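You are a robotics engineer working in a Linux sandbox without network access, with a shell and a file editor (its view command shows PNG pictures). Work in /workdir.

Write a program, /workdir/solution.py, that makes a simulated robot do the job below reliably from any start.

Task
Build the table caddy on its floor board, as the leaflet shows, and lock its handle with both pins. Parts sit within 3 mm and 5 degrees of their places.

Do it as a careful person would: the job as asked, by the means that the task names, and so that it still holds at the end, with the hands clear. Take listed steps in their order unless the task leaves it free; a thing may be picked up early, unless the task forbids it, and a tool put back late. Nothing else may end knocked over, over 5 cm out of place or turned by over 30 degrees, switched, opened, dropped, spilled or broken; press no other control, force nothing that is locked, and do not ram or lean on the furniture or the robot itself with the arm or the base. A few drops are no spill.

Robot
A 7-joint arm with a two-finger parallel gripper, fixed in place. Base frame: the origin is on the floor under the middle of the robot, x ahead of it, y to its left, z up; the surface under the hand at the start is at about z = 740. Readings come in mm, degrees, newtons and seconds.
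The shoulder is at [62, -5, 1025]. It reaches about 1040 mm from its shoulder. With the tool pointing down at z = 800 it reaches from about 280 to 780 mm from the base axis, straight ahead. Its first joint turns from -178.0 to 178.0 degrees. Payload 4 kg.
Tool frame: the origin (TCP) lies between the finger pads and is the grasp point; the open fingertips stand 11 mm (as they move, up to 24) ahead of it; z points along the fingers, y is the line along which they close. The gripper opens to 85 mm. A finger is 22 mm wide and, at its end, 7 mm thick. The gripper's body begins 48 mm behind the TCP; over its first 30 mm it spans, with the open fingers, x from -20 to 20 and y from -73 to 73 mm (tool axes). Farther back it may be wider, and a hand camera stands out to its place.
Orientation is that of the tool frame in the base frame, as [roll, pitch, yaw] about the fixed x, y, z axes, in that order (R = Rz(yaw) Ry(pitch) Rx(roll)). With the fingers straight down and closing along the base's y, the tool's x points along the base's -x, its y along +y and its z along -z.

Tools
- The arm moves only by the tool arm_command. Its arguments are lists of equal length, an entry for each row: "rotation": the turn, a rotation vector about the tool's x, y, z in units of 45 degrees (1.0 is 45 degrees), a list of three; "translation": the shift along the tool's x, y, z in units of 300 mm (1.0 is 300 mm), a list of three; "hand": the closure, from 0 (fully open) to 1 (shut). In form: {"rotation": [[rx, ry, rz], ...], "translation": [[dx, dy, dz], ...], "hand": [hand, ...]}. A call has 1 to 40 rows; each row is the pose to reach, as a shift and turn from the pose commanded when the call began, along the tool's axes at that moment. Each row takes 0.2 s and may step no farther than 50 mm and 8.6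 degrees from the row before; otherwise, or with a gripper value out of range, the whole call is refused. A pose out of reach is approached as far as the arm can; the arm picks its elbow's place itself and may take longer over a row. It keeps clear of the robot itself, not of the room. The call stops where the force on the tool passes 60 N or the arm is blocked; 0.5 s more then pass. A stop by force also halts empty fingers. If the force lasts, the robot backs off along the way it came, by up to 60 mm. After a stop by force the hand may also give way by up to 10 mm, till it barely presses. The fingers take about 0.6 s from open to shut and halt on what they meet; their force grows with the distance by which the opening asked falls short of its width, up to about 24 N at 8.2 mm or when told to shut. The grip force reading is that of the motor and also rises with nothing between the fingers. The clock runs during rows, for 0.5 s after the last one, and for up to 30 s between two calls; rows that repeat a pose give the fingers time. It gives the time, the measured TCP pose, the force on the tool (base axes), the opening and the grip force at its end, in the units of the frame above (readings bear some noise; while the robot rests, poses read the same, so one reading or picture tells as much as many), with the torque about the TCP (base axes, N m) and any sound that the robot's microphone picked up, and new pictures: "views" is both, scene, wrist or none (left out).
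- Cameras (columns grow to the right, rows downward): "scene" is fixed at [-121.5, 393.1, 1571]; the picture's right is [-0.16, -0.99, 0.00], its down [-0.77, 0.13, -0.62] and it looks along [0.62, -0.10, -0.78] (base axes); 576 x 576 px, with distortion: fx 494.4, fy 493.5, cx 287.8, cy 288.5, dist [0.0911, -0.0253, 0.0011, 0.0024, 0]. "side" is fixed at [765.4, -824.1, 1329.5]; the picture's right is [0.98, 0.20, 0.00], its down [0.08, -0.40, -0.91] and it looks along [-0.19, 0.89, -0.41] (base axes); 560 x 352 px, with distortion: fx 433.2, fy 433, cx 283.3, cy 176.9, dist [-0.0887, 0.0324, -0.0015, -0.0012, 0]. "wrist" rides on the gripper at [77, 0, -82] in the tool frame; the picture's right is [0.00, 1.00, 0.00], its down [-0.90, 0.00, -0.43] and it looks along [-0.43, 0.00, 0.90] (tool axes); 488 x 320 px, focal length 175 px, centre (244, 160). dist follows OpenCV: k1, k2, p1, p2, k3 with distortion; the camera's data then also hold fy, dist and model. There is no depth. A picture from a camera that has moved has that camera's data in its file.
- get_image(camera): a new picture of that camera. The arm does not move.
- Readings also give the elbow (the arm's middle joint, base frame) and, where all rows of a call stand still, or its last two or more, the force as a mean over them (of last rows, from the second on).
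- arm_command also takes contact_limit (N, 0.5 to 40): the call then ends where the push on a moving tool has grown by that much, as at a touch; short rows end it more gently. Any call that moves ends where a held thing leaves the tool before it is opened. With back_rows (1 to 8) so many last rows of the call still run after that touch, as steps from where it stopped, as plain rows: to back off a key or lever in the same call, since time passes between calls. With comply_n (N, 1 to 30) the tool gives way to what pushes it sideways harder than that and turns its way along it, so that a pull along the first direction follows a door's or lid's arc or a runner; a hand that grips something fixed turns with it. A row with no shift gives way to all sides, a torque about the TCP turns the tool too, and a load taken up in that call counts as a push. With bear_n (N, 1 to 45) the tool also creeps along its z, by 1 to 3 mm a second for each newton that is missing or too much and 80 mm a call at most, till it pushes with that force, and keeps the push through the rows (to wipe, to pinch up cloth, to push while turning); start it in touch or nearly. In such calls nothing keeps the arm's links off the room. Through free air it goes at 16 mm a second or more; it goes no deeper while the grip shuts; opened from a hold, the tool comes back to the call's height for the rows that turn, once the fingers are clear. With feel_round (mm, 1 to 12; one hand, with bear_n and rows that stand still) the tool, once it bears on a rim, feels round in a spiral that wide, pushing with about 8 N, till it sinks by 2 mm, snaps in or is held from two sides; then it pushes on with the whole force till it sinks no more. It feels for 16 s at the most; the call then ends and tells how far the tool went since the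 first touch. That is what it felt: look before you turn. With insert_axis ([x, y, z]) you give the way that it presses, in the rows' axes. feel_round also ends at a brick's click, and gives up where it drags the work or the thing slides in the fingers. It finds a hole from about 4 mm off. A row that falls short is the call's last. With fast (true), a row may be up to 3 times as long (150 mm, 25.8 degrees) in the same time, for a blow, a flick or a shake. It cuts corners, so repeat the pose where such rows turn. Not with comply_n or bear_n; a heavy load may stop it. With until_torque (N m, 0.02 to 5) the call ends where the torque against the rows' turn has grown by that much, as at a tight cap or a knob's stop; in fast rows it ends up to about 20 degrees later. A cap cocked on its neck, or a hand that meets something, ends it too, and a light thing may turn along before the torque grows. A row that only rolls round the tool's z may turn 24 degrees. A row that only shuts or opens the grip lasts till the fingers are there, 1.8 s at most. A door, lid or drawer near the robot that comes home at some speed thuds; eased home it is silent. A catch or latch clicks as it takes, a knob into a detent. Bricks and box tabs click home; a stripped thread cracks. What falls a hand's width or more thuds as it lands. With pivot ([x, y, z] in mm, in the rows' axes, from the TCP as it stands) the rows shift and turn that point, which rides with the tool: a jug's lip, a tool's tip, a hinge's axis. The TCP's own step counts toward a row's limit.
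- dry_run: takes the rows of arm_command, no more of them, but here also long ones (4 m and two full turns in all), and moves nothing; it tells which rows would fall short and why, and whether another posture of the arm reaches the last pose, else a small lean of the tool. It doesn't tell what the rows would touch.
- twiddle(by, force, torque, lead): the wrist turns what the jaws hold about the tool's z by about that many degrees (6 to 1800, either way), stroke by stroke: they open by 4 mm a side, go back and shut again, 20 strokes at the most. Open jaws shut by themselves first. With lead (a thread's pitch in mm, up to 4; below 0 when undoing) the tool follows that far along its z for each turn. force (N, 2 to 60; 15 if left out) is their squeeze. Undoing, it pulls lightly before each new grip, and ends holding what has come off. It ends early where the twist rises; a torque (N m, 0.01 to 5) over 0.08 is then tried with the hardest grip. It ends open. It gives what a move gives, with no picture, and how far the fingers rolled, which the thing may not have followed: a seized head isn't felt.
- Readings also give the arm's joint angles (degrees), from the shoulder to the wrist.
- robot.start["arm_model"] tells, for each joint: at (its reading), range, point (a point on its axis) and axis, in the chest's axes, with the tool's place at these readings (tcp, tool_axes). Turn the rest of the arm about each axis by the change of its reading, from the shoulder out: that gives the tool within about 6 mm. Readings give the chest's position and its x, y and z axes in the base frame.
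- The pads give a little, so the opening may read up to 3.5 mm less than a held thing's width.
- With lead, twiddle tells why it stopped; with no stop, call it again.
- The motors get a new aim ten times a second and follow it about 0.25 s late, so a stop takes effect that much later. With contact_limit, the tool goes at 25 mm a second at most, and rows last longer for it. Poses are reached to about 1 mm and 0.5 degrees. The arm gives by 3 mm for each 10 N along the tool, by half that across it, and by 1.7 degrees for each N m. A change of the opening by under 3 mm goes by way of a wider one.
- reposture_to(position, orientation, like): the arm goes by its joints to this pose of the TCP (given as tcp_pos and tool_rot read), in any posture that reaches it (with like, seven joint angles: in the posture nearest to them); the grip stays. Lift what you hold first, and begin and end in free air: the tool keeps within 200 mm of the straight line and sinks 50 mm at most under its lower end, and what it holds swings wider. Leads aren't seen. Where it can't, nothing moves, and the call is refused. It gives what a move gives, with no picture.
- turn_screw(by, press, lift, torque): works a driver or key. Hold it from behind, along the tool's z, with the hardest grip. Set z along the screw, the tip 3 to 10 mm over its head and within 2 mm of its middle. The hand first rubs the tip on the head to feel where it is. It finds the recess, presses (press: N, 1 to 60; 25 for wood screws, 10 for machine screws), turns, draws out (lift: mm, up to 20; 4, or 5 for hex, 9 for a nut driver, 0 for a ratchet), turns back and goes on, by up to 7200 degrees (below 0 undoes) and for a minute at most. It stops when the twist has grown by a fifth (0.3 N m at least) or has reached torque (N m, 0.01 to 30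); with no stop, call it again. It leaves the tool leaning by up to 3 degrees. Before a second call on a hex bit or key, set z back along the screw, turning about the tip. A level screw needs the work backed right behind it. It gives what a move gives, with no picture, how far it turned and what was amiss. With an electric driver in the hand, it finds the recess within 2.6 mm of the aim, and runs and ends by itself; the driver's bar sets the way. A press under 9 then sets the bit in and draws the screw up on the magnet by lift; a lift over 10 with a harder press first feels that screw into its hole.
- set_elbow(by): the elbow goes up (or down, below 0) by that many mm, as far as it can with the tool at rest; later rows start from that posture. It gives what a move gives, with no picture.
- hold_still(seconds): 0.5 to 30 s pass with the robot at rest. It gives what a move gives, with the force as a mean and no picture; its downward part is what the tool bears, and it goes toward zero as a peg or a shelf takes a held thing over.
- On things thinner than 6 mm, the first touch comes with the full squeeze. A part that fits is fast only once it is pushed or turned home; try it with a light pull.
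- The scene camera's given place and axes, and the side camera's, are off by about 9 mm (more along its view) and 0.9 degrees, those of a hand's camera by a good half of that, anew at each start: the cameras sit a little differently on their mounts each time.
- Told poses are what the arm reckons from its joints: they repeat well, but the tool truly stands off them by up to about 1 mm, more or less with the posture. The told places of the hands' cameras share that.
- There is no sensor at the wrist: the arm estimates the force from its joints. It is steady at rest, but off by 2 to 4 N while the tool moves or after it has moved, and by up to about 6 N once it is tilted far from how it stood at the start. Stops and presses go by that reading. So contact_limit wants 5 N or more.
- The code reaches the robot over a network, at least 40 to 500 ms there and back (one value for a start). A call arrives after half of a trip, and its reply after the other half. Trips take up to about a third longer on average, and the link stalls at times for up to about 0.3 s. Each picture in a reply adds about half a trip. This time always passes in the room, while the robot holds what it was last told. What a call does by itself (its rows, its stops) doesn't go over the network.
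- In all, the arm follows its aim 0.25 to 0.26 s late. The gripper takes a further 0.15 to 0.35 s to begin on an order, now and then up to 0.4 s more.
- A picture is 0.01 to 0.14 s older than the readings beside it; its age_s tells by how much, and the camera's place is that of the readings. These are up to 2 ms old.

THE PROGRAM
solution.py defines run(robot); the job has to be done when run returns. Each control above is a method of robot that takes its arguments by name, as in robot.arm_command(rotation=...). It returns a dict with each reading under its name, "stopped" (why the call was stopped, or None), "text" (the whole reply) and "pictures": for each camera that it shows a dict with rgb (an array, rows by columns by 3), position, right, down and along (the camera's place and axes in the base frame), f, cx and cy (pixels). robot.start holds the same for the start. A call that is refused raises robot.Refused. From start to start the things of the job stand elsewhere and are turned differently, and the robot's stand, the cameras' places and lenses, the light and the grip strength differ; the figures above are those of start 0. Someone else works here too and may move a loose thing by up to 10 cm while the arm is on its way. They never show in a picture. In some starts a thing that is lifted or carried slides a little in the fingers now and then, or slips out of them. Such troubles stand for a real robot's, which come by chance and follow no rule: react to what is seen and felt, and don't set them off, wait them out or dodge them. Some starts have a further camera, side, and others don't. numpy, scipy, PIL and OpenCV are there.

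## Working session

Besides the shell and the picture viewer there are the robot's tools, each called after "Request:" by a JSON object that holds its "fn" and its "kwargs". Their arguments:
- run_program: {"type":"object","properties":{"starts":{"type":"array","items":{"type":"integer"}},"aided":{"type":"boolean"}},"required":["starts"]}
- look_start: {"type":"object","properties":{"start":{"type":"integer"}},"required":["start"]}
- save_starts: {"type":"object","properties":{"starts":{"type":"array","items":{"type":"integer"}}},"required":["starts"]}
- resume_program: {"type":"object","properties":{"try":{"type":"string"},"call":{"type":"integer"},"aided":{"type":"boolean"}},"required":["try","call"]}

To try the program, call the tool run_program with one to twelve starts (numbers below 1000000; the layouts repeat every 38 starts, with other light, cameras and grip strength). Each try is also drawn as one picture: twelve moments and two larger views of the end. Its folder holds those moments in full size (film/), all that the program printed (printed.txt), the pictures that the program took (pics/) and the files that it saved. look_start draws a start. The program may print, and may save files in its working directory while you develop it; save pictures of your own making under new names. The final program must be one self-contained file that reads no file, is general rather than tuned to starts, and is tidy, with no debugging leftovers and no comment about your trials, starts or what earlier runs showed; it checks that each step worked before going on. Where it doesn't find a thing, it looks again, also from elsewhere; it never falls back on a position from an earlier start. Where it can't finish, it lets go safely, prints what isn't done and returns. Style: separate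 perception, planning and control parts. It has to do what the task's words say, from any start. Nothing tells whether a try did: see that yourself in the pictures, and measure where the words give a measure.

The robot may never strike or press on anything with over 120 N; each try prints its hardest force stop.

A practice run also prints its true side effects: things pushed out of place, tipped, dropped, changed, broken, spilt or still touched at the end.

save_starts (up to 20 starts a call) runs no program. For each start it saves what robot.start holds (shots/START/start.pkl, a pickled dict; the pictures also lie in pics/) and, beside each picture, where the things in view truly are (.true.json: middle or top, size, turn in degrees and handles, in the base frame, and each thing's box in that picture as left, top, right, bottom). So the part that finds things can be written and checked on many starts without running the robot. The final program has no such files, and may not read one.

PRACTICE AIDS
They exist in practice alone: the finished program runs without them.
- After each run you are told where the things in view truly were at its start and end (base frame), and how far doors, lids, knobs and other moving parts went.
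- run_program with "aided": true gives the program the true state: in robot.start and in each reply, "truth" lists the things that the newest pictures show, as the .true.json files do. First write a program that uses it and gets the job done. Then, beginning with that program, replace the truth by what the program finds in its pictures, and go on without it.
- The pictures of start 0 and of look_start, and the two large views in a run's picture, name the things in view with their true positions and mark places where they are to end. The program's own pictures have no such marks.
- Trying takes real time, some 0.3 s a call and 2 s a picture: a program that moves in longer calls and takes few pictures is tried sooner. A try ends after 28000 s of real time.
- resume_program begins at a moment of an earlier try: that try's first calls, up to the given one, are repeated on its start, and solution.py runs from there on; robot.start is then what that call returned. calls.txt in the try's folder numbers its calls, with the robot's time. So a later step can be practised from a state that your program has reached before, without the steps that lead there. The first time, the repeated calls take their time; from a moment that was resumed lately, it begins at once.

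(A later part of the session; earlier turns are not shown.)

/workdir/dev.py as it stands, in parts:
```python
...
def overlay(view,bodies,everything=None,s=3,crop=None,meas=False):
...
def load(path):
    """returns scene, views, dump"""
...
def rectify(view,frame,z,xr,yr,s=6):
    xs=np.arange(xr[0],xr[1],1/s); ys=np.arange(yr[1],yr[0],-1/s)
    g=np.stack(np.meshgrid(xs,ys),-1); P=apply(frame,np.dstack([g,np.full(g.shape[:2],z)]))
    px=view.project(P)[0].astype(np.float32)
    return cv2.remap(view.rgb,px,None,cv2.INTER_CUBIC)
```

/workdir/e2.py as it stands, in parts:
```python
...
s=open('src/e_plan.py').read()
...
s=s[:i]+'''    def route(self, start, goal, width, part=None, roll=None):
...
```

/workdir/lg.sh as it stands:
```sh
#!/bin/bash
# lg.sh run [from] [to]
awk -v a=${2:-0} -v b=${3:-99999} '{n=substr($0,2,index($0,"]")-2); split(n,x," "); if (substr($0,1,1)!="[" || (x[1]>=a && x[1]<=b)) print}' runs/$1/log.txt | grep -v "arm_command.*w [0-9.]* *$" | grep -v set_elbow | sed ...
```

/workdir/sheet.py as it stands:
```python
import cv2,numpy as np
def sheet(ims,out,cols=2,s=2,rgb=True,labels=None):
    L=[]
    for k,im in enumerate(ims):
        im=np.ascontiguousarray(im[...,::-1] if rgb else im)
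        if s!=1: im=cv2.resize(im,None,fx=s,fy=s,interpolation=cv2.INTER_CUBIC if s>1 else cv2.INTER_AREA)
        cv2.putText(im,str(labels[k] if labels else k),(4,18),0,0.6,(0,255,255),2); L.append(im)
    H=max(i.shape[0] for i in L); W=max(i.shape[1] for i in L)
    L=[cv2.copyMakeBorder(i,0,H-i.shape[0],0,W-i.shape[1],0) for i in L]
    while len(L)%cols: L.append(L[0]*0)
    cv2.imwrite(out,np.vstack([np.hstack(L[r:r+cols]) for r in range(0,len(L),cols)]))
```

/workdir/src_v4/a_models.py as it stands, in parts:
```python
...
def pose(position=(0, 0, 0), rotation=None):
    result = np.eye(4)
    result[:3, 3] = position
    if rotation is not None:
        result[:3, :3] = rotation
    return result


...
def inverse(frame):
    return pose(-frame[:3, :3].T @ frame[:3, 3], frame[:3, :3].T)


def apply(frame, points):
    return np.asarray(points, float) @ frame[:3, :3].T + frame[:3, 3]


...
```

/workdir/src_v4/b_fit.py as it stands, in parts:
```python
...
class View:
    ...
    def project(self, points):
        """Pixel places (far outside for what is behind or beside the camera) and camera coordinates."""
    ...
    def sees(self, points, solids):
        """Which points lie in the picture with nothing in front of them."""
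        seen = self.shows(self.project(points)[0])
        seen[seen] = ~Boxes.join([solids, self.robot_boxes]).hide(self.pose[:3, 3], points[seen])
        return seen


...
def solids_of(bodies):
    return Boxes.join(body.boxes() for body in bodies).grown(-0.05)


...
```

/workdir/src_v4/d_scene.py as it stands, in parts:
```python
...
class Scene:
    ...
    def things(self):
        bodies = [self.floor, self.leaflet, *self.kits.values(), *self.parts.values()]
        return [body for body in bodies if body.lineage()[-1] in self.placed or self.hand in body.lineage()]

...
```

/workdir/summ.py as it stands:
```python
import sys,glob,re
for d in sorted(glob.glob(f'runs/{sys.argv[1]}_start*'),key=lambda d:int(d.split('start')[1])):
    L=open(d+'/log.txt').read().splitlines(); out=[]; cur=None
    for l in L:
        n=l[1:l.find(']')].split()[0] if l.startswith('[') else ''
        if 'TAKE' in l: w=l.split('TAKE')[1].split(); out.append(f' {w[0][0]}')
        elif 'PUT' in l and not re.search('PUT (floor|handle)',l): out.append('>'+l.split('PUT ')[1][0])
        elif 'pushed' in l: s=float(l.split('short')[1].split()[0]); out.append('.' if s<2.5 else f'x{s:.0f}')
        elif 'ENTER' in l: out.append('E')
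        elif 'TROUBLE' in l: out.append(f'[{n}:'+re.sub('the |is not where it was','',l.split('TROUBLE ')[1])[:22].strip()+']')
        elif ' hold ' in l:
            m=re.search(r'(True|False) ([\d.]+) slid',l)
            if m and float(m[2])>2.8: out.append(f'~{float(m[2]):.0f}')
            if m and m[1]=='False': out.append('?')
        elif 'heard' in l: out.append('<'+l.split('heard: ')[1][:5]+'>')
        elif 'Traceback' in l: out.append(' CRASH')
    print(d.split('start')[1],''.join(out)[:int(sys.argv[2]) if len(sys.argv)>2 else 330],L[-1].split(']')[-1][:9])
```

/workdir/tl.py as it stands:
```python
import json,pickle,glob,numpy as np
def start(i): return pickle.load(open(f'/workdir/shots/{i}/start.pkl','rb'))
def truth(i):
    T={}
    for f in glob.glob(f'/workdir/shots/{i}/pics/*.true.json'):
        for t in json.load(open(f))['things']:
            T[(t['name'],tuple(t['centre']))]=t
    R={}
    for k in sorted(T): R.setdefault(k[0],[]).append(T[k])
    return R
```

Request:
{"fn": "run_program", "kwargs": {"starts": [130,143,119,120,121,122,147,151]}}

```text
start 130: the program ran to its end; ended at 1070 s after 596 calls; force stops 0; side effects: none; picture: runs/018_start130/film.png
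truly, at the start (base frame, mm): caddy floor middle [381.0, 508.0, 748.0], turned -111.0 degrees; end board middle [198.0, 804.0, 845.0], turned 42.0 degrees; side rail middle [618.0, 348.0, 767.0], turned 41.0 degrees; end board middle [241.0, 755.0, 845.0], turned 42.0 degrees; side rail middle [656.0, 305.0, 767.0], turned 41.0 degrees; short divider middle [121.0, 695.0, 767.0], turned -48.0 degrees; handle bar middle [533.0, 377.0, 757.0], turned -129.0 degrees; locking pin middle [206.0, 637.0, 779.0], turned -48.0 degrees; locking pin middle [266.0, 690.0, 779.0], turned -48.0 degrees; parts board middle [608.0, 360.0, 750.0], turned -49.0 degrees
truly, at the end (base frame, mm): caddy floor middle [380.0, 509.0, 748.0], turned -111.0 degrees; end board middle [413.0, 597.0, 834.0], turned -21.0 degrees; side rail middle [341.0, 524.0, 798.0], turned 69.0 degrees; end board middle [346.0, 420.0, 834.0], turned -21.0 degrees; side rail middle [419.0, 494.0, 798.0], turned 69.0 degrees; short divider middle [380.0, 509.0, 798.0], turned -21.0 degrees; handle bar middle [380.0, 510.0, 901.0], turned -111.0 degrees; locking pin middle [343.0, 411.0, 913.0], turned -111.0 degrees; locking pin middle [417.0, 609.0, 913.0], turned -111.0 degrees; parts board middle [608.0, 360.0, 750.0], turned -49.0 degrees; parts board middle [204.0, 729.0, 757.0], turned -48.0 degrees; caddy leaflet middle [563.0, 824.0, 873.0], turned -48.0 degrees
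The caddy is built and its handle is locked with both pins.
troubles: 0 [] t 1067.9

start 143: the program ran to its end; ended at 613 s after 344 calls; force stops 0; side effects: none; picture: runs/018_start143/film.png
truly, at the start (base frame, mm): caddy floor middle [435.0, 451.0, 748.0], turned -133.0 degrees; end board middle [202.0, 691.0, 845.0], turned 69.0 degrees; side rail middle [688.0, 211.0, 767.0], turned 47.0 degrees; end board middle [263.0, 667.0, 845.0], turned 69.0 degrees; side rail middle [731.0, 171.0, 767.0], turned 47.0 degrees; short divider middle [182.0, 559.0, 767.0], turned -21.0 degrees; handle bar middle [637.0, 259.0, 757.0], turned 47.0 degrees; locking pin middle [285.0, 546.0, 779.0], turned -21.0 degrees; locking pin middle [314.0, 620.0, 779.0], turned -21.0 degrees; parts board middle [677.0, 221.0, 750.0], turned -43.0 degrees
truly, at the end (base frame, mm): caddy floor middle [435.0, 451.0, 748.0], turned -132.0 degrees; end board middle [499.0, 521.0, 834.0], turned 138.0 degrees; side rail middle [466.0, 423.0, 798.0], turned 48.0 degrees; end board middle [371.0, 382.0, 834.0], turned -42.0 degrees; side rail middle [404.0, 480.0, 798.0], turned 48.0 degrees; short divider middle [435.0, 452.0, 798.0], turned 138.0 degrees; handle bar middle [436.0, 452.0, 901.0], turned 47.0 degrees; locking pin middle [507.0, 530.0, 913.0], turned 47.0 degrees; locking pin middle [364.0, 375.0, 913.0], turned 48.0 degrees; caddy leaflet middle [648.0, 620.0, 873.0], turned -45.0 degrees; parts board middle [242.0, 627.0, 757.0], turned -21.0 degrees
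The caddy is built and its handle is locked with both pins.
troubles: 0 [] t 611.8

start 119: the program ran to its end; ended at 248 s after 83 calls; force stops 0; side effects: none; picture: runs/018_start119/film.png
truly, at the start (base frame, mm): caddy floor middle [338.0, 386.0, 748.0], turned -37.0 degrees; end board middle [157.0, 706.0, 845.0], turned 57.0 degrees; side rail middle [580.0, 218.0, 767.0], turned 42.0 degrees; end board middle [211.0, 671.0, 845.0], turned 57.0 degrees; side rail middle [619.0, 175.0, 767.0], turned 42.0 degrees; short divider middle [111.0, 581.0, 767.0], turned -33.0 degrees; handle bar middle [524.0, 437.0, 753.0], turned 142.0 degrees; locking pin middle [209.0, 547.0, 779.0], turned -33.0 degrees; locking pin middle [252.0, 615.0, 779.0], turned -33.0 degrees; parts board middle [183.0, 636.0, 757.0], turned -33.0 degrees
truly, at the end (base frame, mm): caddy floor middle [338.0, 386.0, 748.0], turned -37.0 degrees; end board middle [194.0, 698.0, 852.0], turned 57.0 degrees; side rail middle [580.0, 218.0, 767.0], turned 42.0 degrees; end board middle [221.0, 665.0, 845.0], turned 57.0 degrees; side rail middle [619.0, 175.0, 767.0], turned 42.0 degrees; short divider middle [111.0, 581.0, 767.0], turned -33.0 degrees; handle bar middle [524.0, 437.0, 753.0], turned 142.0 degrees; locking pin middle [209.0, 547.0, 779.0], turned -33.0 degrees; locking pin middle [252.0, 615.0, 779.0], turned -33.0 degrees
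Stopped: the end board 2 is nowhere to be seen. Not fitted: both end boards, both side rails, the divider, the handle bar, both pins.
troubles: 1 ['45:end board 2 is not where it was'] t 248.1

start 120: the program ran to its end; ended at 584 s after 358 calls; force stops 0; side effects: none; picture: runs/018_start120/film.png
truly, at the start (base frame, mm): caddy floor middle [443.0, 392.0, 748.0], turned -178.0 degrees; end board middle [293.0, 716.0, 845.0], turned 55.0 degrees; side rail middle [684.0, 245.0, 767.0], turned 46.0 degrees; end board middle [346.0, 679.0, 845.0], turned 55.0 degrees; side rail middle [726.0, 204.0, 767.0], turned 46.0 degrees; short divider middle [242.0, 593.0, 767.0], turned -35.0 degrees; handle bar middle [591.0, 262.0, 757.0], turned 29.0 degrees; locking pin middle [338.0, 555.0, 779.0], turned -35.0 degrees; locking pin middle [384.0, 621.0, 779.0], turned -35.0 degrees; parts board middle [673.0, 255.0, 750.0], turned -44.0 degrees
truly, at the end (base frame, mm): caddy floor middle [445.0, 392.0, 748.0], turned -179.0 degrees; end board middle [349.0, 390.0, 834.0], turned 91.0 degrees; side rail middle [444.0, 434.0, 798.0], turned -179.0 degrees; end board middle [540.0, 395.0, 834.0], turned 91.0 degrees; side rail middle [446.0, 350.0, 798.0], turned -179.0 degrees; short divider middle [444.0, 392.0, 798.0], turned -89.0 degrees; handle bar middle [444.0, 392.0, 901.0], turned -179.0 degrees; locking pin middle [338.0, 390.0, 913.0], turned 2.0 degrees; locking pin middle [550.0, 395.0, 913.0], turned -179.0 degrees; caddy leaflet middle [740.0, 552.0, 873.0], turned -43.0 degrees; parts board middle [673.0, 255.0, 750.0], turned -44.0 degrees; parts board middle [315.0, 645.0, 757.0], turned -35.0 degrees
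The caddy is built and its handle is locked with both pins.
troubles: 0 [] t 582.8

start 121: the program ran to its end; ended at 557 s after 364 calls; force stops 0; side effects: none; picture: runs/018_start121/film.png
truly, at the start (base frame, mm): caddy floor middle [425.0, 328.0, 748.0], turned 13.0 degrees; end board middle [222.0, 632.0, 845.0], turned 36.0 degrees; side rail middle [675.0, 132.0, 767.0], turned 49.0 degrees; end board middle [261.0, 580.0, 845.0], turned 36.0 degrees; side rail middle [718.0, 94.0, 767.0], turned 49.0 degrees; short divider middle [136.0, 531.0, 767.0], turned -54.0 degrees; handle bar middle [698.0, 221.0, 757.0], turned 41.0 degrees; locking pin middle [215.0, 465.0, 779.0], turned -54.0 degrees; locking pin middle [280.0, 513.0, 779.0], turned -54.0 degrees; parts board middle [663.0, 142.0, 750.0], turned -41.0 degrees; caddy leaflet middle [584.0, 575.0, 873.0], turned -45.0 degrees
truly, at the end (base frame, mm): caddy floor middle [425.0, 328.0, 748.0], turned 14.0 degrees; end board middle [333.0, 305.0, 834.0], turned -76.0 degrees; side rail middle [415.0, 369.0, 798.0], turned 14.0 degrees; end board middle [518.0, 351.0, 834.0], turned -76.0 degrees; side rail middle [436.0, 287.0, 798.0], turned 14.0 degrees; short divider middle [425.0, 328.0, 798.0], turned -76.0 degrees; handle bar middle [425.0, 328.0, 901.0], turned 14.0 degrees; locking pin middle [528.0, 353.0, 913.0], turned 14.0 degrees; locking pin middle [323.0, 302.0, 913.0], turned -166.0 degrees; caddy leaflet middle [584.0, 575.0, 873.0], turned -45.0 degrees; parts board middle [663.0, 142.0, 750.0], turned -41.0 degrees; parts board middle [222.0, 557.0, 757.0], turned -54.0 degrees
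The caddy is built and its handle is locked with both pins.
troubles: 0 [] t 556.6

start 122: the program ran to its end; ended at 646 s after 377 calls; force stops 0; side effects: none; picture: runs/018_start122/film.png
truly, at the start (base frame, mm): caddy floor middle [371.0, 345.0, 748.0], turned 73.0 degrees; end board middle [208.0, 650.0, 845.0], turned 50.0 degrees; side rail middle [649.0, 147.0, 767.0], turned 41.0 degrees; end board middle [258.0, 609.0, 845.0], turned 50.0 degrees; side rail middle [687.0, 103.0, 767.0], turned 41.0 degrees; short divider middle [149.0, 531.0, 767.0], turned -40.0 degrees; handle bar middle [529.0, 153.0, 757.0], turned -157.0 degrees; locking pin middle [242.0, 487.0, 779.0], turned -40.0 degrees; locking pin middle [293.0, 548.0, 779.0], turned -40.0 degrees; parts board middle [226.0, 578.0, 757.0], turned -40.0 degrees
truly, at the end (base frame, mm): caddy floor middle [372.0, 345.0, 748.0], turned 73.0 degrees; end board middle [344.0, 254.0, 834.0], turned -17.0 degrees; side rail middle [412.0, 332.0, 798.0], turned -107.0 degrees; end board middle [400.0, 435.0, 834.0], turned -17.0 degrees; side rail middle [332.0, 357.0, 798.0], turned -107.0 degrees; short divider middle [372.0, 344.0, 798.0], turned -17.0 degrees; handle bar middle [372.0, 344.0, 901.0], turned -107.0 degrees; locking pin middle [403.0, 445.0, 913.0], turned -107.0 degrees; locking pin middle [341.0, 243.0, 913.0], turned -107.0 degrees; caddy leaflet middle [631.0, 550.0, 873.0], turned -48.0 degrees; parts board middle [226.0, 577.0, 757.0], turned -40.0 degrees
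The caddy is built and its handle is locked with both pins.
troubles: 0 [] t 644.8

start 147: the program ran to its end; ended at 713 s after 372 calls; force stops 0; side effects: none; picture: runs/018_start147/film.png
truly, at the start (base frame, mm): caddy floor middle [560.0, 458.0, 748.0], turned 118.0 degrees; end board middle [286.0, 675.0, 845.0], turned 45.0 degrees; side rail middle [718.0, 226.0, 767.0], turned 42.0 degrees; end board middle [332.0, 629.0, 845.0], turned 45.0 degrees; side rail middle [757.0, 183.0, 767.0], turned 42.0 degrees; short divider middle [215.0, 562.0, 767.0], turned -45.0 degrees; handle bar middle [431.0, 361.0, 748.0], turned 129.0 degrees; locking pin middle [304.0, 509.0, 779.0], turned -45.0 degrees; locking pin middle [360.0, 565.0, 779.0], turned -45.0 degrees; parts board middle [297.0, 601.0, 757.0], turned -45.0 degrees
truly, at the end (base frame, mm): caddy floor middle [521.0, 528.0, 748.0], turned 119.0 degrees; end board middle [476.0, 610.0, 834.0], turned 29.0 degrees; side rail middle [485.0, 507.0, 798.0], turned 119.0 degrees; end board middle [567.0, 443.0, 834.0], turned 29.0 degrees; side rail middle [558.0, 547.0, 798.0], turned 119.0 degrees; short divider middle [521.0, 527.0, 798.0], turned 29.0 degrees; handle bar middle [604.0, 365.0, 894.0], turned -65.0 degrees; locking pin middle [298.0, 523.0, 779.0], turned -40.0 degrees; locking pin middle [349.0, 583.0, 779.0], turned -40.0 degrees; parts board middle [708.0, 237.0, 750.0], turned -48.0 degrees; caddy leaflet middle [720.0, 611.0, 873.0], turned -44.0 degrees
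Stopped: no way to bring the handle bar to its place. Not fitted: the handle bar, both pins.
troubles: 6 ['230:handle bar is not where it was', '263:ay to bring the handle bar to its pl', '290:ay to bring the handle bar to its pl', '317:ay to bring the handle bar to its pl'] t 713.2

start 151: the program ran to its end; ended at 659 s after 372 calls; force stops 0; side effects: none; picture: runs/018_start151/film.png
truly, at the start (base frame, mm): caddy floor middle [481.0, 422.0, 748.0], turned 58.0 degrees; end board middle [201.0, 764.0, 845.0], turned 38.0 degrees; side rail middle [648.0, 281.0, 767.0], turned 45.0 degrees; end board middle [240.0, 712.0, 845.0], turned 38.0 degrees; side rail middle [689.0, 240.0, 767.0], turned 45.0 degrees; short divider middle [116.0, 660.0, 767.0], turned -52.0 degrees; handle bar middle [740.0, 196.0, 748.0], turned 45.0 degrees; locking pin middle [197.0, 597.0, 779.0], turned -52.0 degrees; locking pin middle [260.0, 645.0, 779.0], turned -52.0 degrees; parts board middle [202.0, 689.0, 757.0], turned -52.0 degrees
truly, at the end (base frame, mm): caddy floor middle [482.0, 422.0, 748.0], turned 58.0 degrees; end board middle [531.0, 503.0, 834.0], turned -32.0 degrees; side rail middle [446.0, 444.0, 798.0], turned 58.0 degrees; end board middle [432.0, 342.0, 834.0], turned 148.0 degrees; side rail middle [518.0, 401.0, 798.0], turned 58.0 degrees; short divider middle [482.0, 423.0, 798.0], turned -32.0 degrees; handle bar middle [482.0, 423.0, 901.0], turned 59.0 degrees; locking pin middle [427.0, 333.0, 913.0], turned -122.0 degrees; locking pin middle [536.0, 512.0, 913.0], turned -122.0 degrees; parts board middle [638.0, 292.0, 750.0], turned -45.0 degrees; caddy leaflet middle [659.0, 653.0, 873.0],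 turned -51.0 degrees
The caddy is built and its handle is locked with both pins.
troubles: 0 [] t 657.8
```

```bash
cd /workdir; python summ.py 018 300; ./lg.sh 018_start119 30 90 | head -24; ./lg.sh 018_start147 195 270
```

```text
119  e<thud'>[45:end board 2]  cpu 124.
120  e. e. s. s. d. hE hE p. px23.  cpu 57.4
121  e. e. s. s. d. hE hE px24x24. p.  cpu 57.6
122  e. e. s. s. d. hE hE h p. p.  cpu 59.5
130  e~3x14~6~4~3~4x16x16~4~6~3~6x17x15~4x16x15x17~3x15~5x16x15~3x16. e. s. s~3. d. hE hE p~3. p. h  cpu 70.3
143  e. e. s. s. d. hE hE p. p.  cpu 55.2
147  e. e. s. s~10. d. hE~7[230:handle bar][263:no way to bring handle][290:no way to bring handle][317:no way to bring handle][344:no way to bring handle][371:no way to bring handle]  cpu 238.
151  e. e. s. s. d. hE hE h p. p.  cpu 58.5
[30 68] TAKE end board 2 w12 tip[4. 0. 119.] tilt15
[35 81] follow_up end board 2 True moved [0.14 -0.74 -0.24 -0.2 -0.03 -0.03] wr0.97/54 sc0.98/46 
[42 95] taken w 12.0 [90.5 51.4 15.4 47. -6.4 69. -23.1]
[42 95] PUT floor board [-95. 0. 0. 0. 0. 90.] w12 tip[4. 0. 119.] tilt15
[43 98] arm_command 25 [167.4 679.5 1123.6] F [0.2 0.1 0.4] w 0.0  10: the held thing left the to ['heard: thud']
[45 102] TROUBLE the end board 2 is not where it was
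[45 102] SEEK end board 2 [171. 696.67 1062.09]
[55 113] find end board 2 False [173.91 715.33 986.62 11.6 -8.95 57.2 ] 0.31 
[61 131] find end board 2 False [173.91 715.33 986.62 11.6 -8.95 57.2 ] 0.32 
[66 146] find end board 2 False [173.91 715.33 986.62 11.6 -8.95 57.2 ] 0.31 
[71 168] find end board 2 False [173.91 715.33 986.62 11.6 -8.95 57.2 ] 0.30 
[76 194] find end board 2 False [173.91 715.33 986.62 11.6 -8.95 57.2 ] 0.33 
[81 221] find end board 2 False [173.91 715.33 986.62 11.6 -8.95 57.2 ] 0.30 
[83 248] cpu 124.338952852
[201 337] taken w 16.1 [34.4 48.2 -22.7 88.5 21.3 47.7 64.4]
[203 347] ENTER [92. 0. 145. 0. 0. 180.] w16 tip[-38. 0. -7.] tilt0
[206 348] hold handle bar True 7.0 slid [-1.64 -0.27 1.08 0.1 2.03 -0.03] wr0.95/87 sc1.00/35 
[206 348] follow_up floor board True moved [-1.48 -0.71 0.06 -0.01 0.06 0.06] wr0.00/0 sc0.89/64 
[210 351] hold handle bar True 0.3 slid [-1.39 -0.28 1.05 0.09 2.06 -0.04] wr0.94/88 sc1.00/40 
[210 351] follow_up floor board True moved [-0.49 -0.12 -0.04 0.02 -0. 0. ] wr0.00/0 sc0.89/64 
[214 355] hold handle bar True 0.6 slid [-1.4 -0.2 0.85 0.08 2.19 -0.05] wr0.95/86 sc0.99/37 
[214 355] follow_up floor board True moved [-0.12 0.19 0.16 0.01 -0.01 0.01] wr0.00/0 sc0.91/66 
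[222 364] follow_up floor board True moved [1.2 -0.44 0.13 0.01 -0.04 0.07] wr0.00/0 sc0.90/68 
[230 378] follow_up handle bar False moved [0. 0. 0. 0. 0. 0.] barx 92.0 wr0.44/118 sc0.42/41 
[230 378] TROUBLE the handle bar is not where it was
[230 378] SEEK handle bar [602.24 377.14 901.05]
[240 389] follow_up handle bar False moved [0. 0. 0. 0. 0. 0.] barx 92.0 wr0.62/111 sc0.44/65 wr0.47/88 
[240 389] follow_up floor board False moved [0. 0. 0. 0. 0. 0.] barx 92.0 wr0.45/39 sc0.50/70 wr0.62/55 
[240 389] find floor board True [524.47 521.5 755.51 -0.04 -0. 118.73] 0.76 
[240 389] follow_up handle bar False moved [0. 0. 0. 0. 0. 0.] barx 92.0 wr0.39/28 sc0.23/20 wr0.00/0 
[246 404] follow_up handle bar False moved [0. 0. 0. 0. 0. 0.] barx 92.0 wr0.39/28 wr0.00/0 sc0.26/28 
[246 404] follow_up floor board True moved [7.24 -0.04 -0.16 0.08 -0.2 0.08] barx 51.0 wr0.87/40 wr1.00/48 sc0.92/61 
[246 404] find handle bar False [496.93 572.29 901.71 0.59 0.85 -60.22] 0.37 
[251 421] find handle bar True [854.68 598.63 749.37 0.65 0.91 -106.4 ] 0.96 
[251 421] EXAMINE [854.68 598.63 749.37]
[263 440] find handle bar True [853.03 573.14 767.46 4.31 -0.96 72.82] 1.00 
[263 440] TROUBLE no way to bring the handle bar to its place
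[268 474] follow_up floor board True moved [-0.12 -0.16 0.23 0.01 -0.01 0.04] sc0.93/61 wr0.77/56 si0.89/38 
[268 474] follow_up end kit True moved [-19.51 -1.06 -0.22 0.1 0. 4.72] sc0.91/166 wr0.93/127 si0.92/214 
[268 474] follow_up handle bar True moved [0.01 0.08 0.03 0.01 -0.05 0.16] sc0.97/29 wr0.00/0 si0.00/0 
[268 474] SEEK handle bar [852.96 573.18 767.5 ]
```

```bash
cd /workdir && awk '{n=substr($0,2,index($0,"]")-2); split(n,x," "); if (x[1]>=214 && x[1]<=230) print}' runs/018_start147/log.txt | sed 's/  */ /g; s/\[ /[/g' | cut -c1-150 | grep arm_c; ls runs/018_start119/pics | tr '\n' ' ' | cut -c1-900; python - <<'EOF'
import cv2,numpy as np
ims=[cv2.imread(f'/workdir/runs/018_start147/o{n}.jpg') for n in ('214_hold','222_up','230_up')]
cv2.imwrite('/workdir/v/a.jpg',cv2.resize(np.vstack(ims),None,fx=0.8,fy=0.8,interpolation=cv2.INTER_AREA),[1,85])
EOF
```

```text
[219 362] arm_command 6 [677.8 237.8 919.3] F [0.6 -0.6 2.3] w 16.1 
[223 367] arm_command 10 [658.6 272.2 918.6] F [2.4 -1.3 2. ] w 16.1 
[224 370] arm_command 10 [639.9 307.3 918.7] F [1.7 -3.7 2.4] w 16.1 
[225 372] arm_command 10 [622.1 341. 918.5] F [2.5 -5. 2.8] w 16.1 
000_scene.json 000_scene.png 000_side.json 000_side.png 000_wrist.json 000_wrist.png 005_scene.json 005_scene.png 006_wrist.json 006_wrist.png 007_side.json 007_side.png 011_scene.json 011_scene.png 012_wrist.json 012_wrist.png 013_side.json 013_side.png 017_scene.json 017_scene.png 018_wrist.json 018_wrist.png 019_side.json 019_side.png 024_wrist.json 024_wrist.png 028_wrist.json 028_wrist.png 032_wrist.json 032_wrist.png 037_wrist.json 037_wrist.png 043_wrist.json 043_wrist.png 044_scene.json 044_scene.png 060_scene.json 060_scene.png 061_wrist.json 061_wrist.png 062_side.json 062_side.png 066_scene.json 066_scene.png 067_wrist.json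 067_wrist.png 068_side.json 068_side.png 073_scene.json 073_scene.png 074_wrist.json 074_wrist.png 075_side.json 075_side.png 079_scene.json 079_scene.png 080_wrist.json 080_wrist.png 081_side.json 081_side.png 085_scene.json 085_scene.png 086_wrist.json 08
```

View /workdir/v/a.jpg

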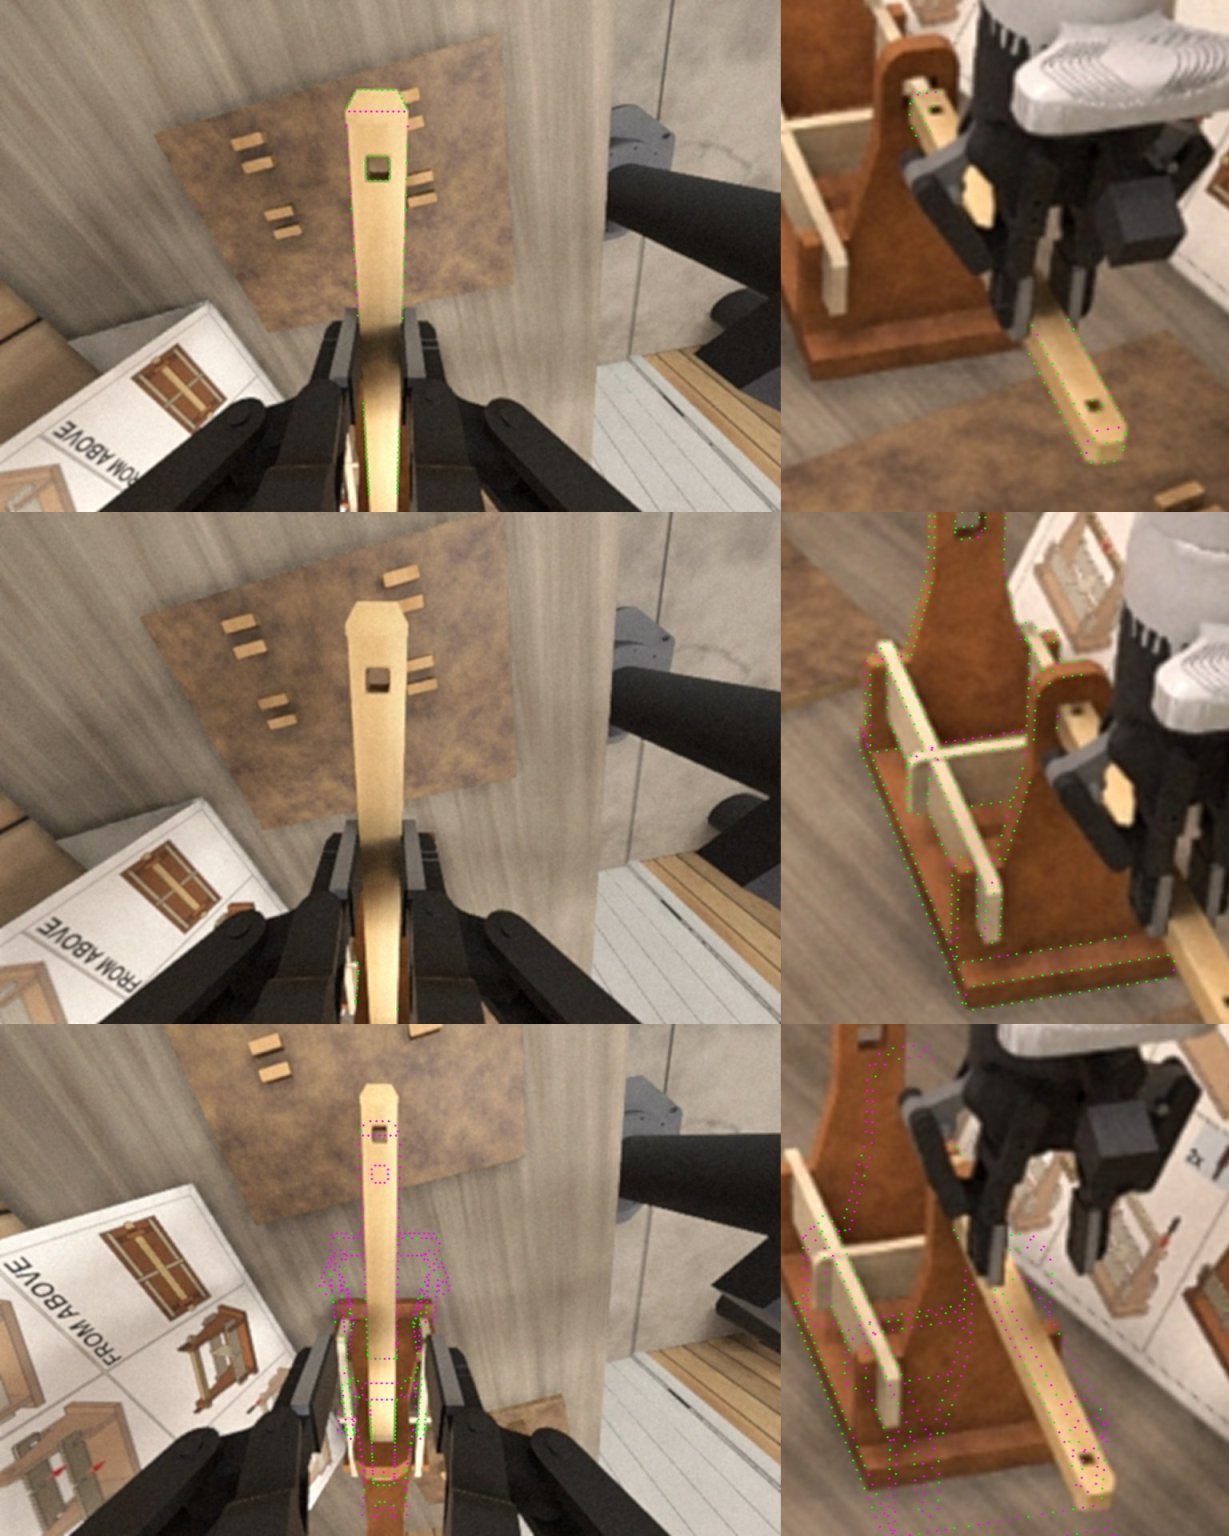

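```bash
cd /workdir && cat > t39.py <<'EOF'
from dev import *
sc,views,d=load('runs/018_start147/d268_up.pkl')
a=overlay([v for v in views if v.name=='scene'][0],[sc.bar,sc.leaflet],sc.things(),1)
sc,views,d=load('runs/018_start119/d055_find.pkl')
print([v.name for v in views],d['extra'])
b=[v.rgb for v in views if v.name=='wrist']; s=[v for v in views if v.name=='scene'][0]; c=s.project(np.array([194,698,830.]))[0].astype(int)
sc_=cv2.resize(s.rgb[max(c[1]-96,0):c[1]+96,max(c[0]-90,0):max(c[0]-90,0)+180],(540,576),interpolation=cv2.INTER_CUBIC)
w=cv2.resize(np.vstack([b[0],b[-1]]),(440,576))
cv2.imwrite('v/a.jpg',np.hstack([a,w,sc_])[...,::-1],[1,88])
EOF
python t39.py
```

```text
['wrist', 'scene', 'wrist', 'side'] ('end board 2', (array([ 171.  ,  696.67, 1062.09]), 240))
```

View /workdir/v/a.jpg

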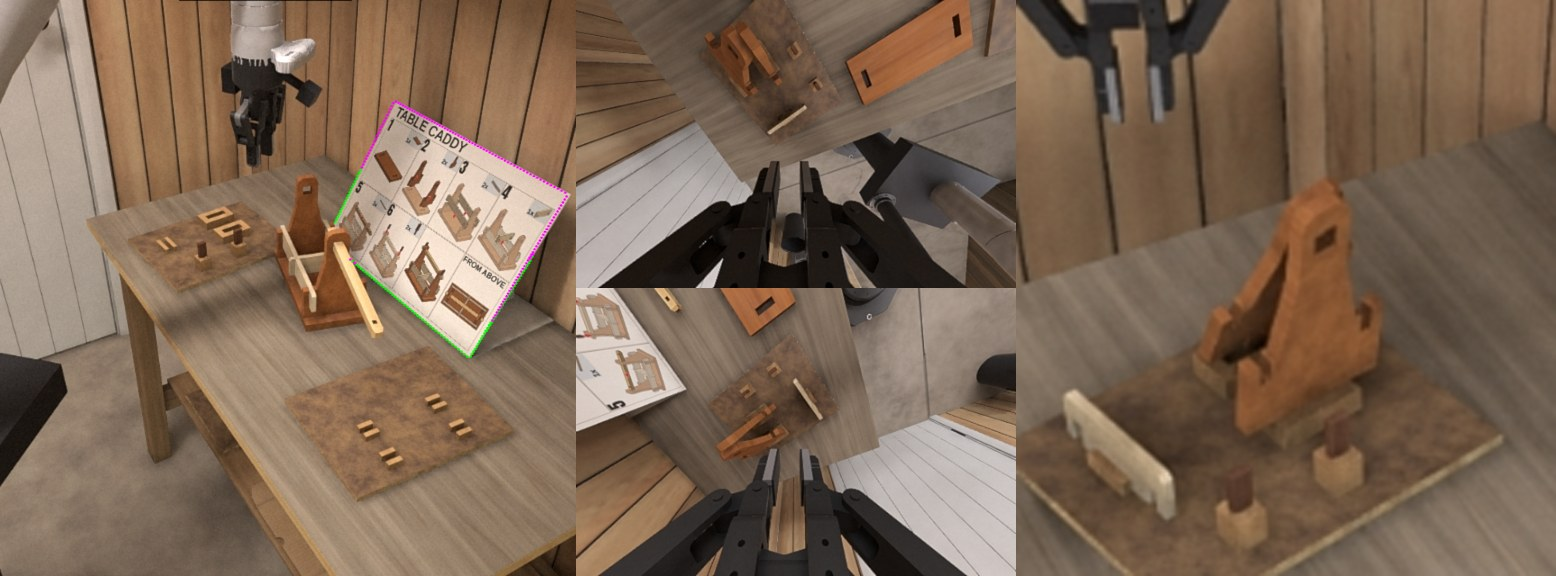

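```bash
cd /workdir && ls runs/018_start121/ | grep "_up.pkl" | tr '\n' ' '; cat > t39.py <<'EOF'
from dev import *
import os
ims=[]
best=[]
for f in glob.glob('runs/018_start12[012]/d*_up.pkl')+glob.glob('runs/018_start143/d*_up.pkl'):
    n=int(os.path.basename(f)[1:].split('_')[0])
    if n<150: continue
    sc,views,d=load(f); K=sc.kits['end kit']; v=[v for v in views if v.name=='wrist'][0]
    P=apply(K.pose,[(5,45,18),(-60,45,18),(5,10,18),(5,80,18)])
    if v.sees(P+Z,solids_of(sc.things())).all(): best.append((np.linalg.norm((v.pose[:3,3]-P[0])*(1.5,1.5,1)),f))
for dist,f in sorted(best)[:2]:
    sc,views,d=load(f); K=sc.kits['end kit']; v=[v for v in views if v.name=='wrist'][0]; print(f,apply(inverse(K.pose),v.pose[:3,3]))
    im=rectify(v,K.pose,17.9,(-90,40),(0,90),6)
    for x in range(-90,41,10): cv2.line(im,((x+90)*6,0),((x+90)*6,12),(0,255,255)); cv2.putText(im,str(x),((x+90)*6-8,26),0,0.4,(0,255,255))
    for y in range(0,91,10): cv2.line(im,(0,(90-y)*6),(12,(90-y)*6),(0,255,255)); cv2.putText(im,str(y),(14,(90-y)*6+4),0,0.4,(0,255,255))
    ims.append(im)
cv2.imwrite('v/a.jpg',np.hstack(ims)[...,::-1],[1,88])
EOF
python t39.py
```

```text
d034_up.pkl d045_up.pkl d049_up.pkl d059_up.pkl d064_up.pkl d075_up.pkl d079_up.pkl d089_up.pkl d094_up.pkl d105_up.pkl d109_up.pkl d121_up.pkl d126_up.pkl d137_up.pkl d141_up.pkl d153_up.pkl d158_up.pkl d169_up.pkl d173_up.pkl d185_up.pkl d190_up.pkl d201_up.pkl d205_up.pkl d213_up.pkl d221_up.pkl d226_up.pkl d233_up.pkl d237_up.pkl d245_up.pkl d249_up.pkl d258_up.pkl d263_up.pkl d268_up.pkl d279_up.pkl d283_up.pkl d293_up.pkl d297_up.pkl d307_up.pkl d311_up.pkl d323_up.pkl d328_up.pkl d338_up.pkl d342_up.pkl d354_up.pkl d364_up.pkl runs/018_start120/d275_up.pkl [ 28.04  21.92 189.78]
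runs/018_start122/d308_up.pkl [-13.42 -56.15 180.25]
```

View /workdir/v/a.jpg

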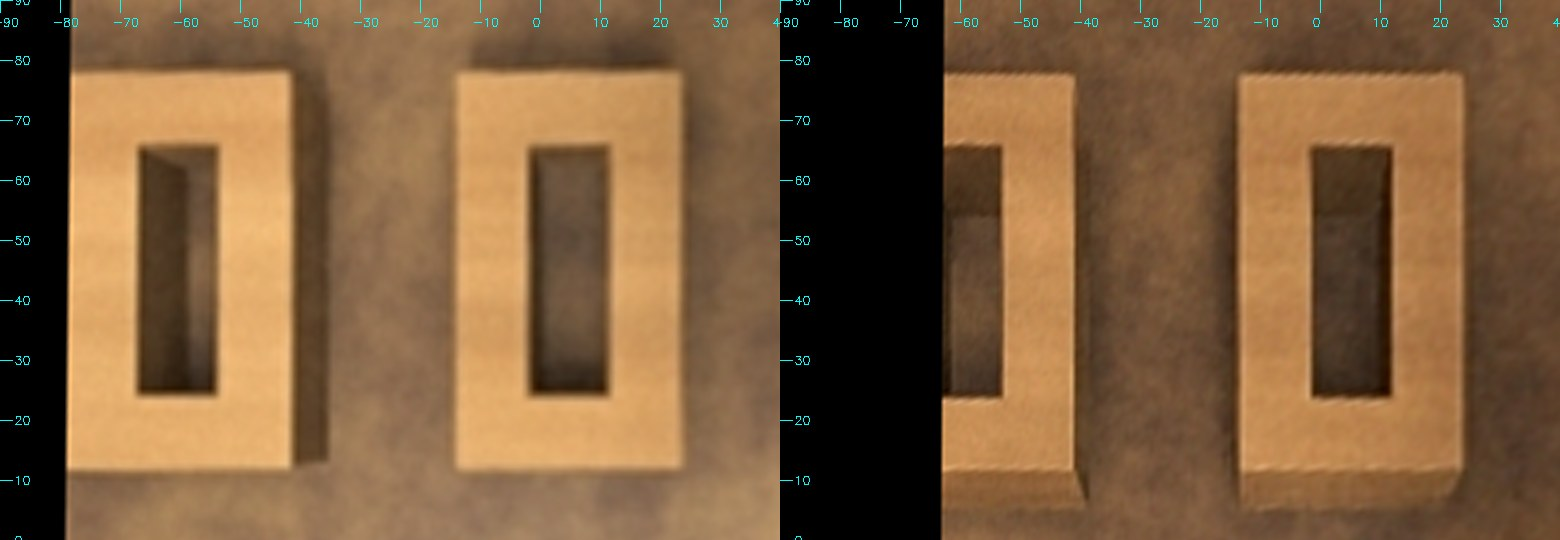

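```bash
cd /workdir && ./lg.sh 018_start130 30 135 | cut -c1-135 | head -30; python - <<'EOF'
import cv2,numpy as np,glob
fs=sorted(glob.glob('/workdir/runs/018_start130/o0[4-9]*_hold.jpg'))[:4]; print(fs)
ims=[cv2.imread(f) for f in (fs[0],fs[2])]
cv2.imwrite('/workdir/v/a.jpg',cv2.resize(np.vstack(ims),None,fx=0.9,fy=0.9,interpolation=cv2.INTER_AREA),[1,85])
EOF
```

```text
[30 79] TAKE end board 2 w12 tip[11. 0. 123.] tilt45
[35 92] follow_up end board 2 True moved [0.33 0.31 0.22 -0.03 -0.02 -0.1 ] wr0.95/109 sc0.97/29 
[42 109] taken w 12.2 [92.7 57.5 0. 48.9 45.1 51.1 106.8]
[42 109] PUT floor board [-95. 0. 0. 0. 0. 90.] w12 tip[11. 0. 123.] tilt45
[46 118] hold end board 2 True 3.3 slid [1.47 0.35 -1.92 0.17 -1.67 -0.19] wr1.00/111 sc0.00/0 
[46 118] follow_up floor board True moved [0.35 -0.3 -0.04 -0.01 -0. -0.04] wr1.00/72 sc1.00/64 
[50 123] hold end board 2 True 0.5 slid [1.54 0.39 -1.56 0.16 -1.55 -0.21] wr1.00/112 sc0.00/0 
[50 123] follow_up floor board True moved [-0.09 -0.21 -0.1 -0.01 0.01 0.02] wr1.00/68 sc1.00/78 
[54 129] hold end board 2 True 2.3 slid [1.5 0.77 -1.3 0.35 -1.61 -0.22] wr0.97/124 sc0.00/0 
[54 129] follow_up floor board True moved [-0.12 0.27 0.18 -0.01 -0. 0.05] wr1.00/86 sc1.00/62 
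[59 139] arm_command 7 [411.8 598.7 909.3] F [2.9 2.4 -1.4] w 12.2  5 touch
[59 139] pushed: short 13.9 off [1.13 -0.47 13.93 -0.38 -0.08 0.1 ] [78.9 65.6 6.3 36.2 37.6 85.6 77.8]
[64 146] hold end board 2 True 6.5 slid [-0.13 0.56 0.44 0.3 1.63 -0.22] wr1.00/119 sc1.00/3 
[64 146] follow_up floor board True moved [0.13 -0.07 -0.07 -0.01 0. 0.02] wr1.00/67 sc1.00/79 
[68 151] hold end board 2 True 4.2 slid [1.04 0.34 -2.29 0.08 -0.37 -0.22] wr0.99/111 sc0.00/0 
[68 151] follow_up floor board True moved [-0.05 -0.1 -0.09 -0. 0.01 -0.11] wr0.98/61 sc1.00/63 
[72 156] hold end board 2 True 3.2 slid [0.1 0.76 0.12 0.29 1.42 -0.15] wr0.98/119 sc0.00/0 
[72 156] follow_up floor board True moved [0.05 -0.15 0.04 -0. -0.01 0.05] wr1.00/64 sc1.00/74 
[76 160] hold end board 2 True 3.5 slid [0.84 0.46 -2.73 0.07 -0.38 -0.16] wr0.99/112 sc0.00/0 
[76 160] follow_up floor board True moved [-0.03 0.13 -0.09 0. -0. -0.08] wr1.00/62 sc1.00/65 
[80 165] hold end board 2 True 2.3 slid [0.92 0.84 -2.46 0.34 -0.29 -0.2 ] wr0.98/126 sc0.00/0 
[80 165] follow_up floor board True moved [0.08 0.13 -0.07 -0. -0. 0.08] wr1.00/64 sc1.00/73 
[84 171] hold end board 2 True 0.6 slid [0.89 0.32 -2.63 -0.02 -0.51 -0.1 ] wr0.98/111 sc0.00/0 
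[84 171] follow_up floor board True moved [-0.01 0.28 0.18 -0.02 -0. 0.06] wr1.00/85 sc1.00/57 
[89 181] arm_command 7 [412.1 598.8 909.4] F [3. 1.4 1.8] w 12.2  5 touch
[89 181] pushed: short 15.5 off [1.15 0.81 15.49 0.18 -0.32 -0.13] [79.3 66.2 6.8 35.8 38.3 86. 77. ]
[94 188] hold end board 2 True 1.0 slid [0.72 0.21 -3.09 0.1 -0.21 -0.06] wr0.95/110 sc0.00/0 
[94 188] follow_up floor board True moved [-0.11 -0.23 -0.03 -0.01 -0. -0.03] wr1.00/65 sc1.00/74 
[98 194] hold end board 2 True 1.0 slid [0.96 0.22 -3.01 0.01 -0.19 -0.07] wr0.95/110 sc0.00/0 
[98 194] follow_up floor board True moved [-0.01 0.28 -0.1 -0.02 0.01 -0.03] wr1.00/85 sc1.00/57 
['/workdir/runs/018_start130/o046_hold.jpg', '/workdir/runs/018_start130/o050_hold.jpg', '/workdir/runs/018_start130/o054_hold.jpg', '/workdir/runs/018_start130/o064_hold.jpg']
```

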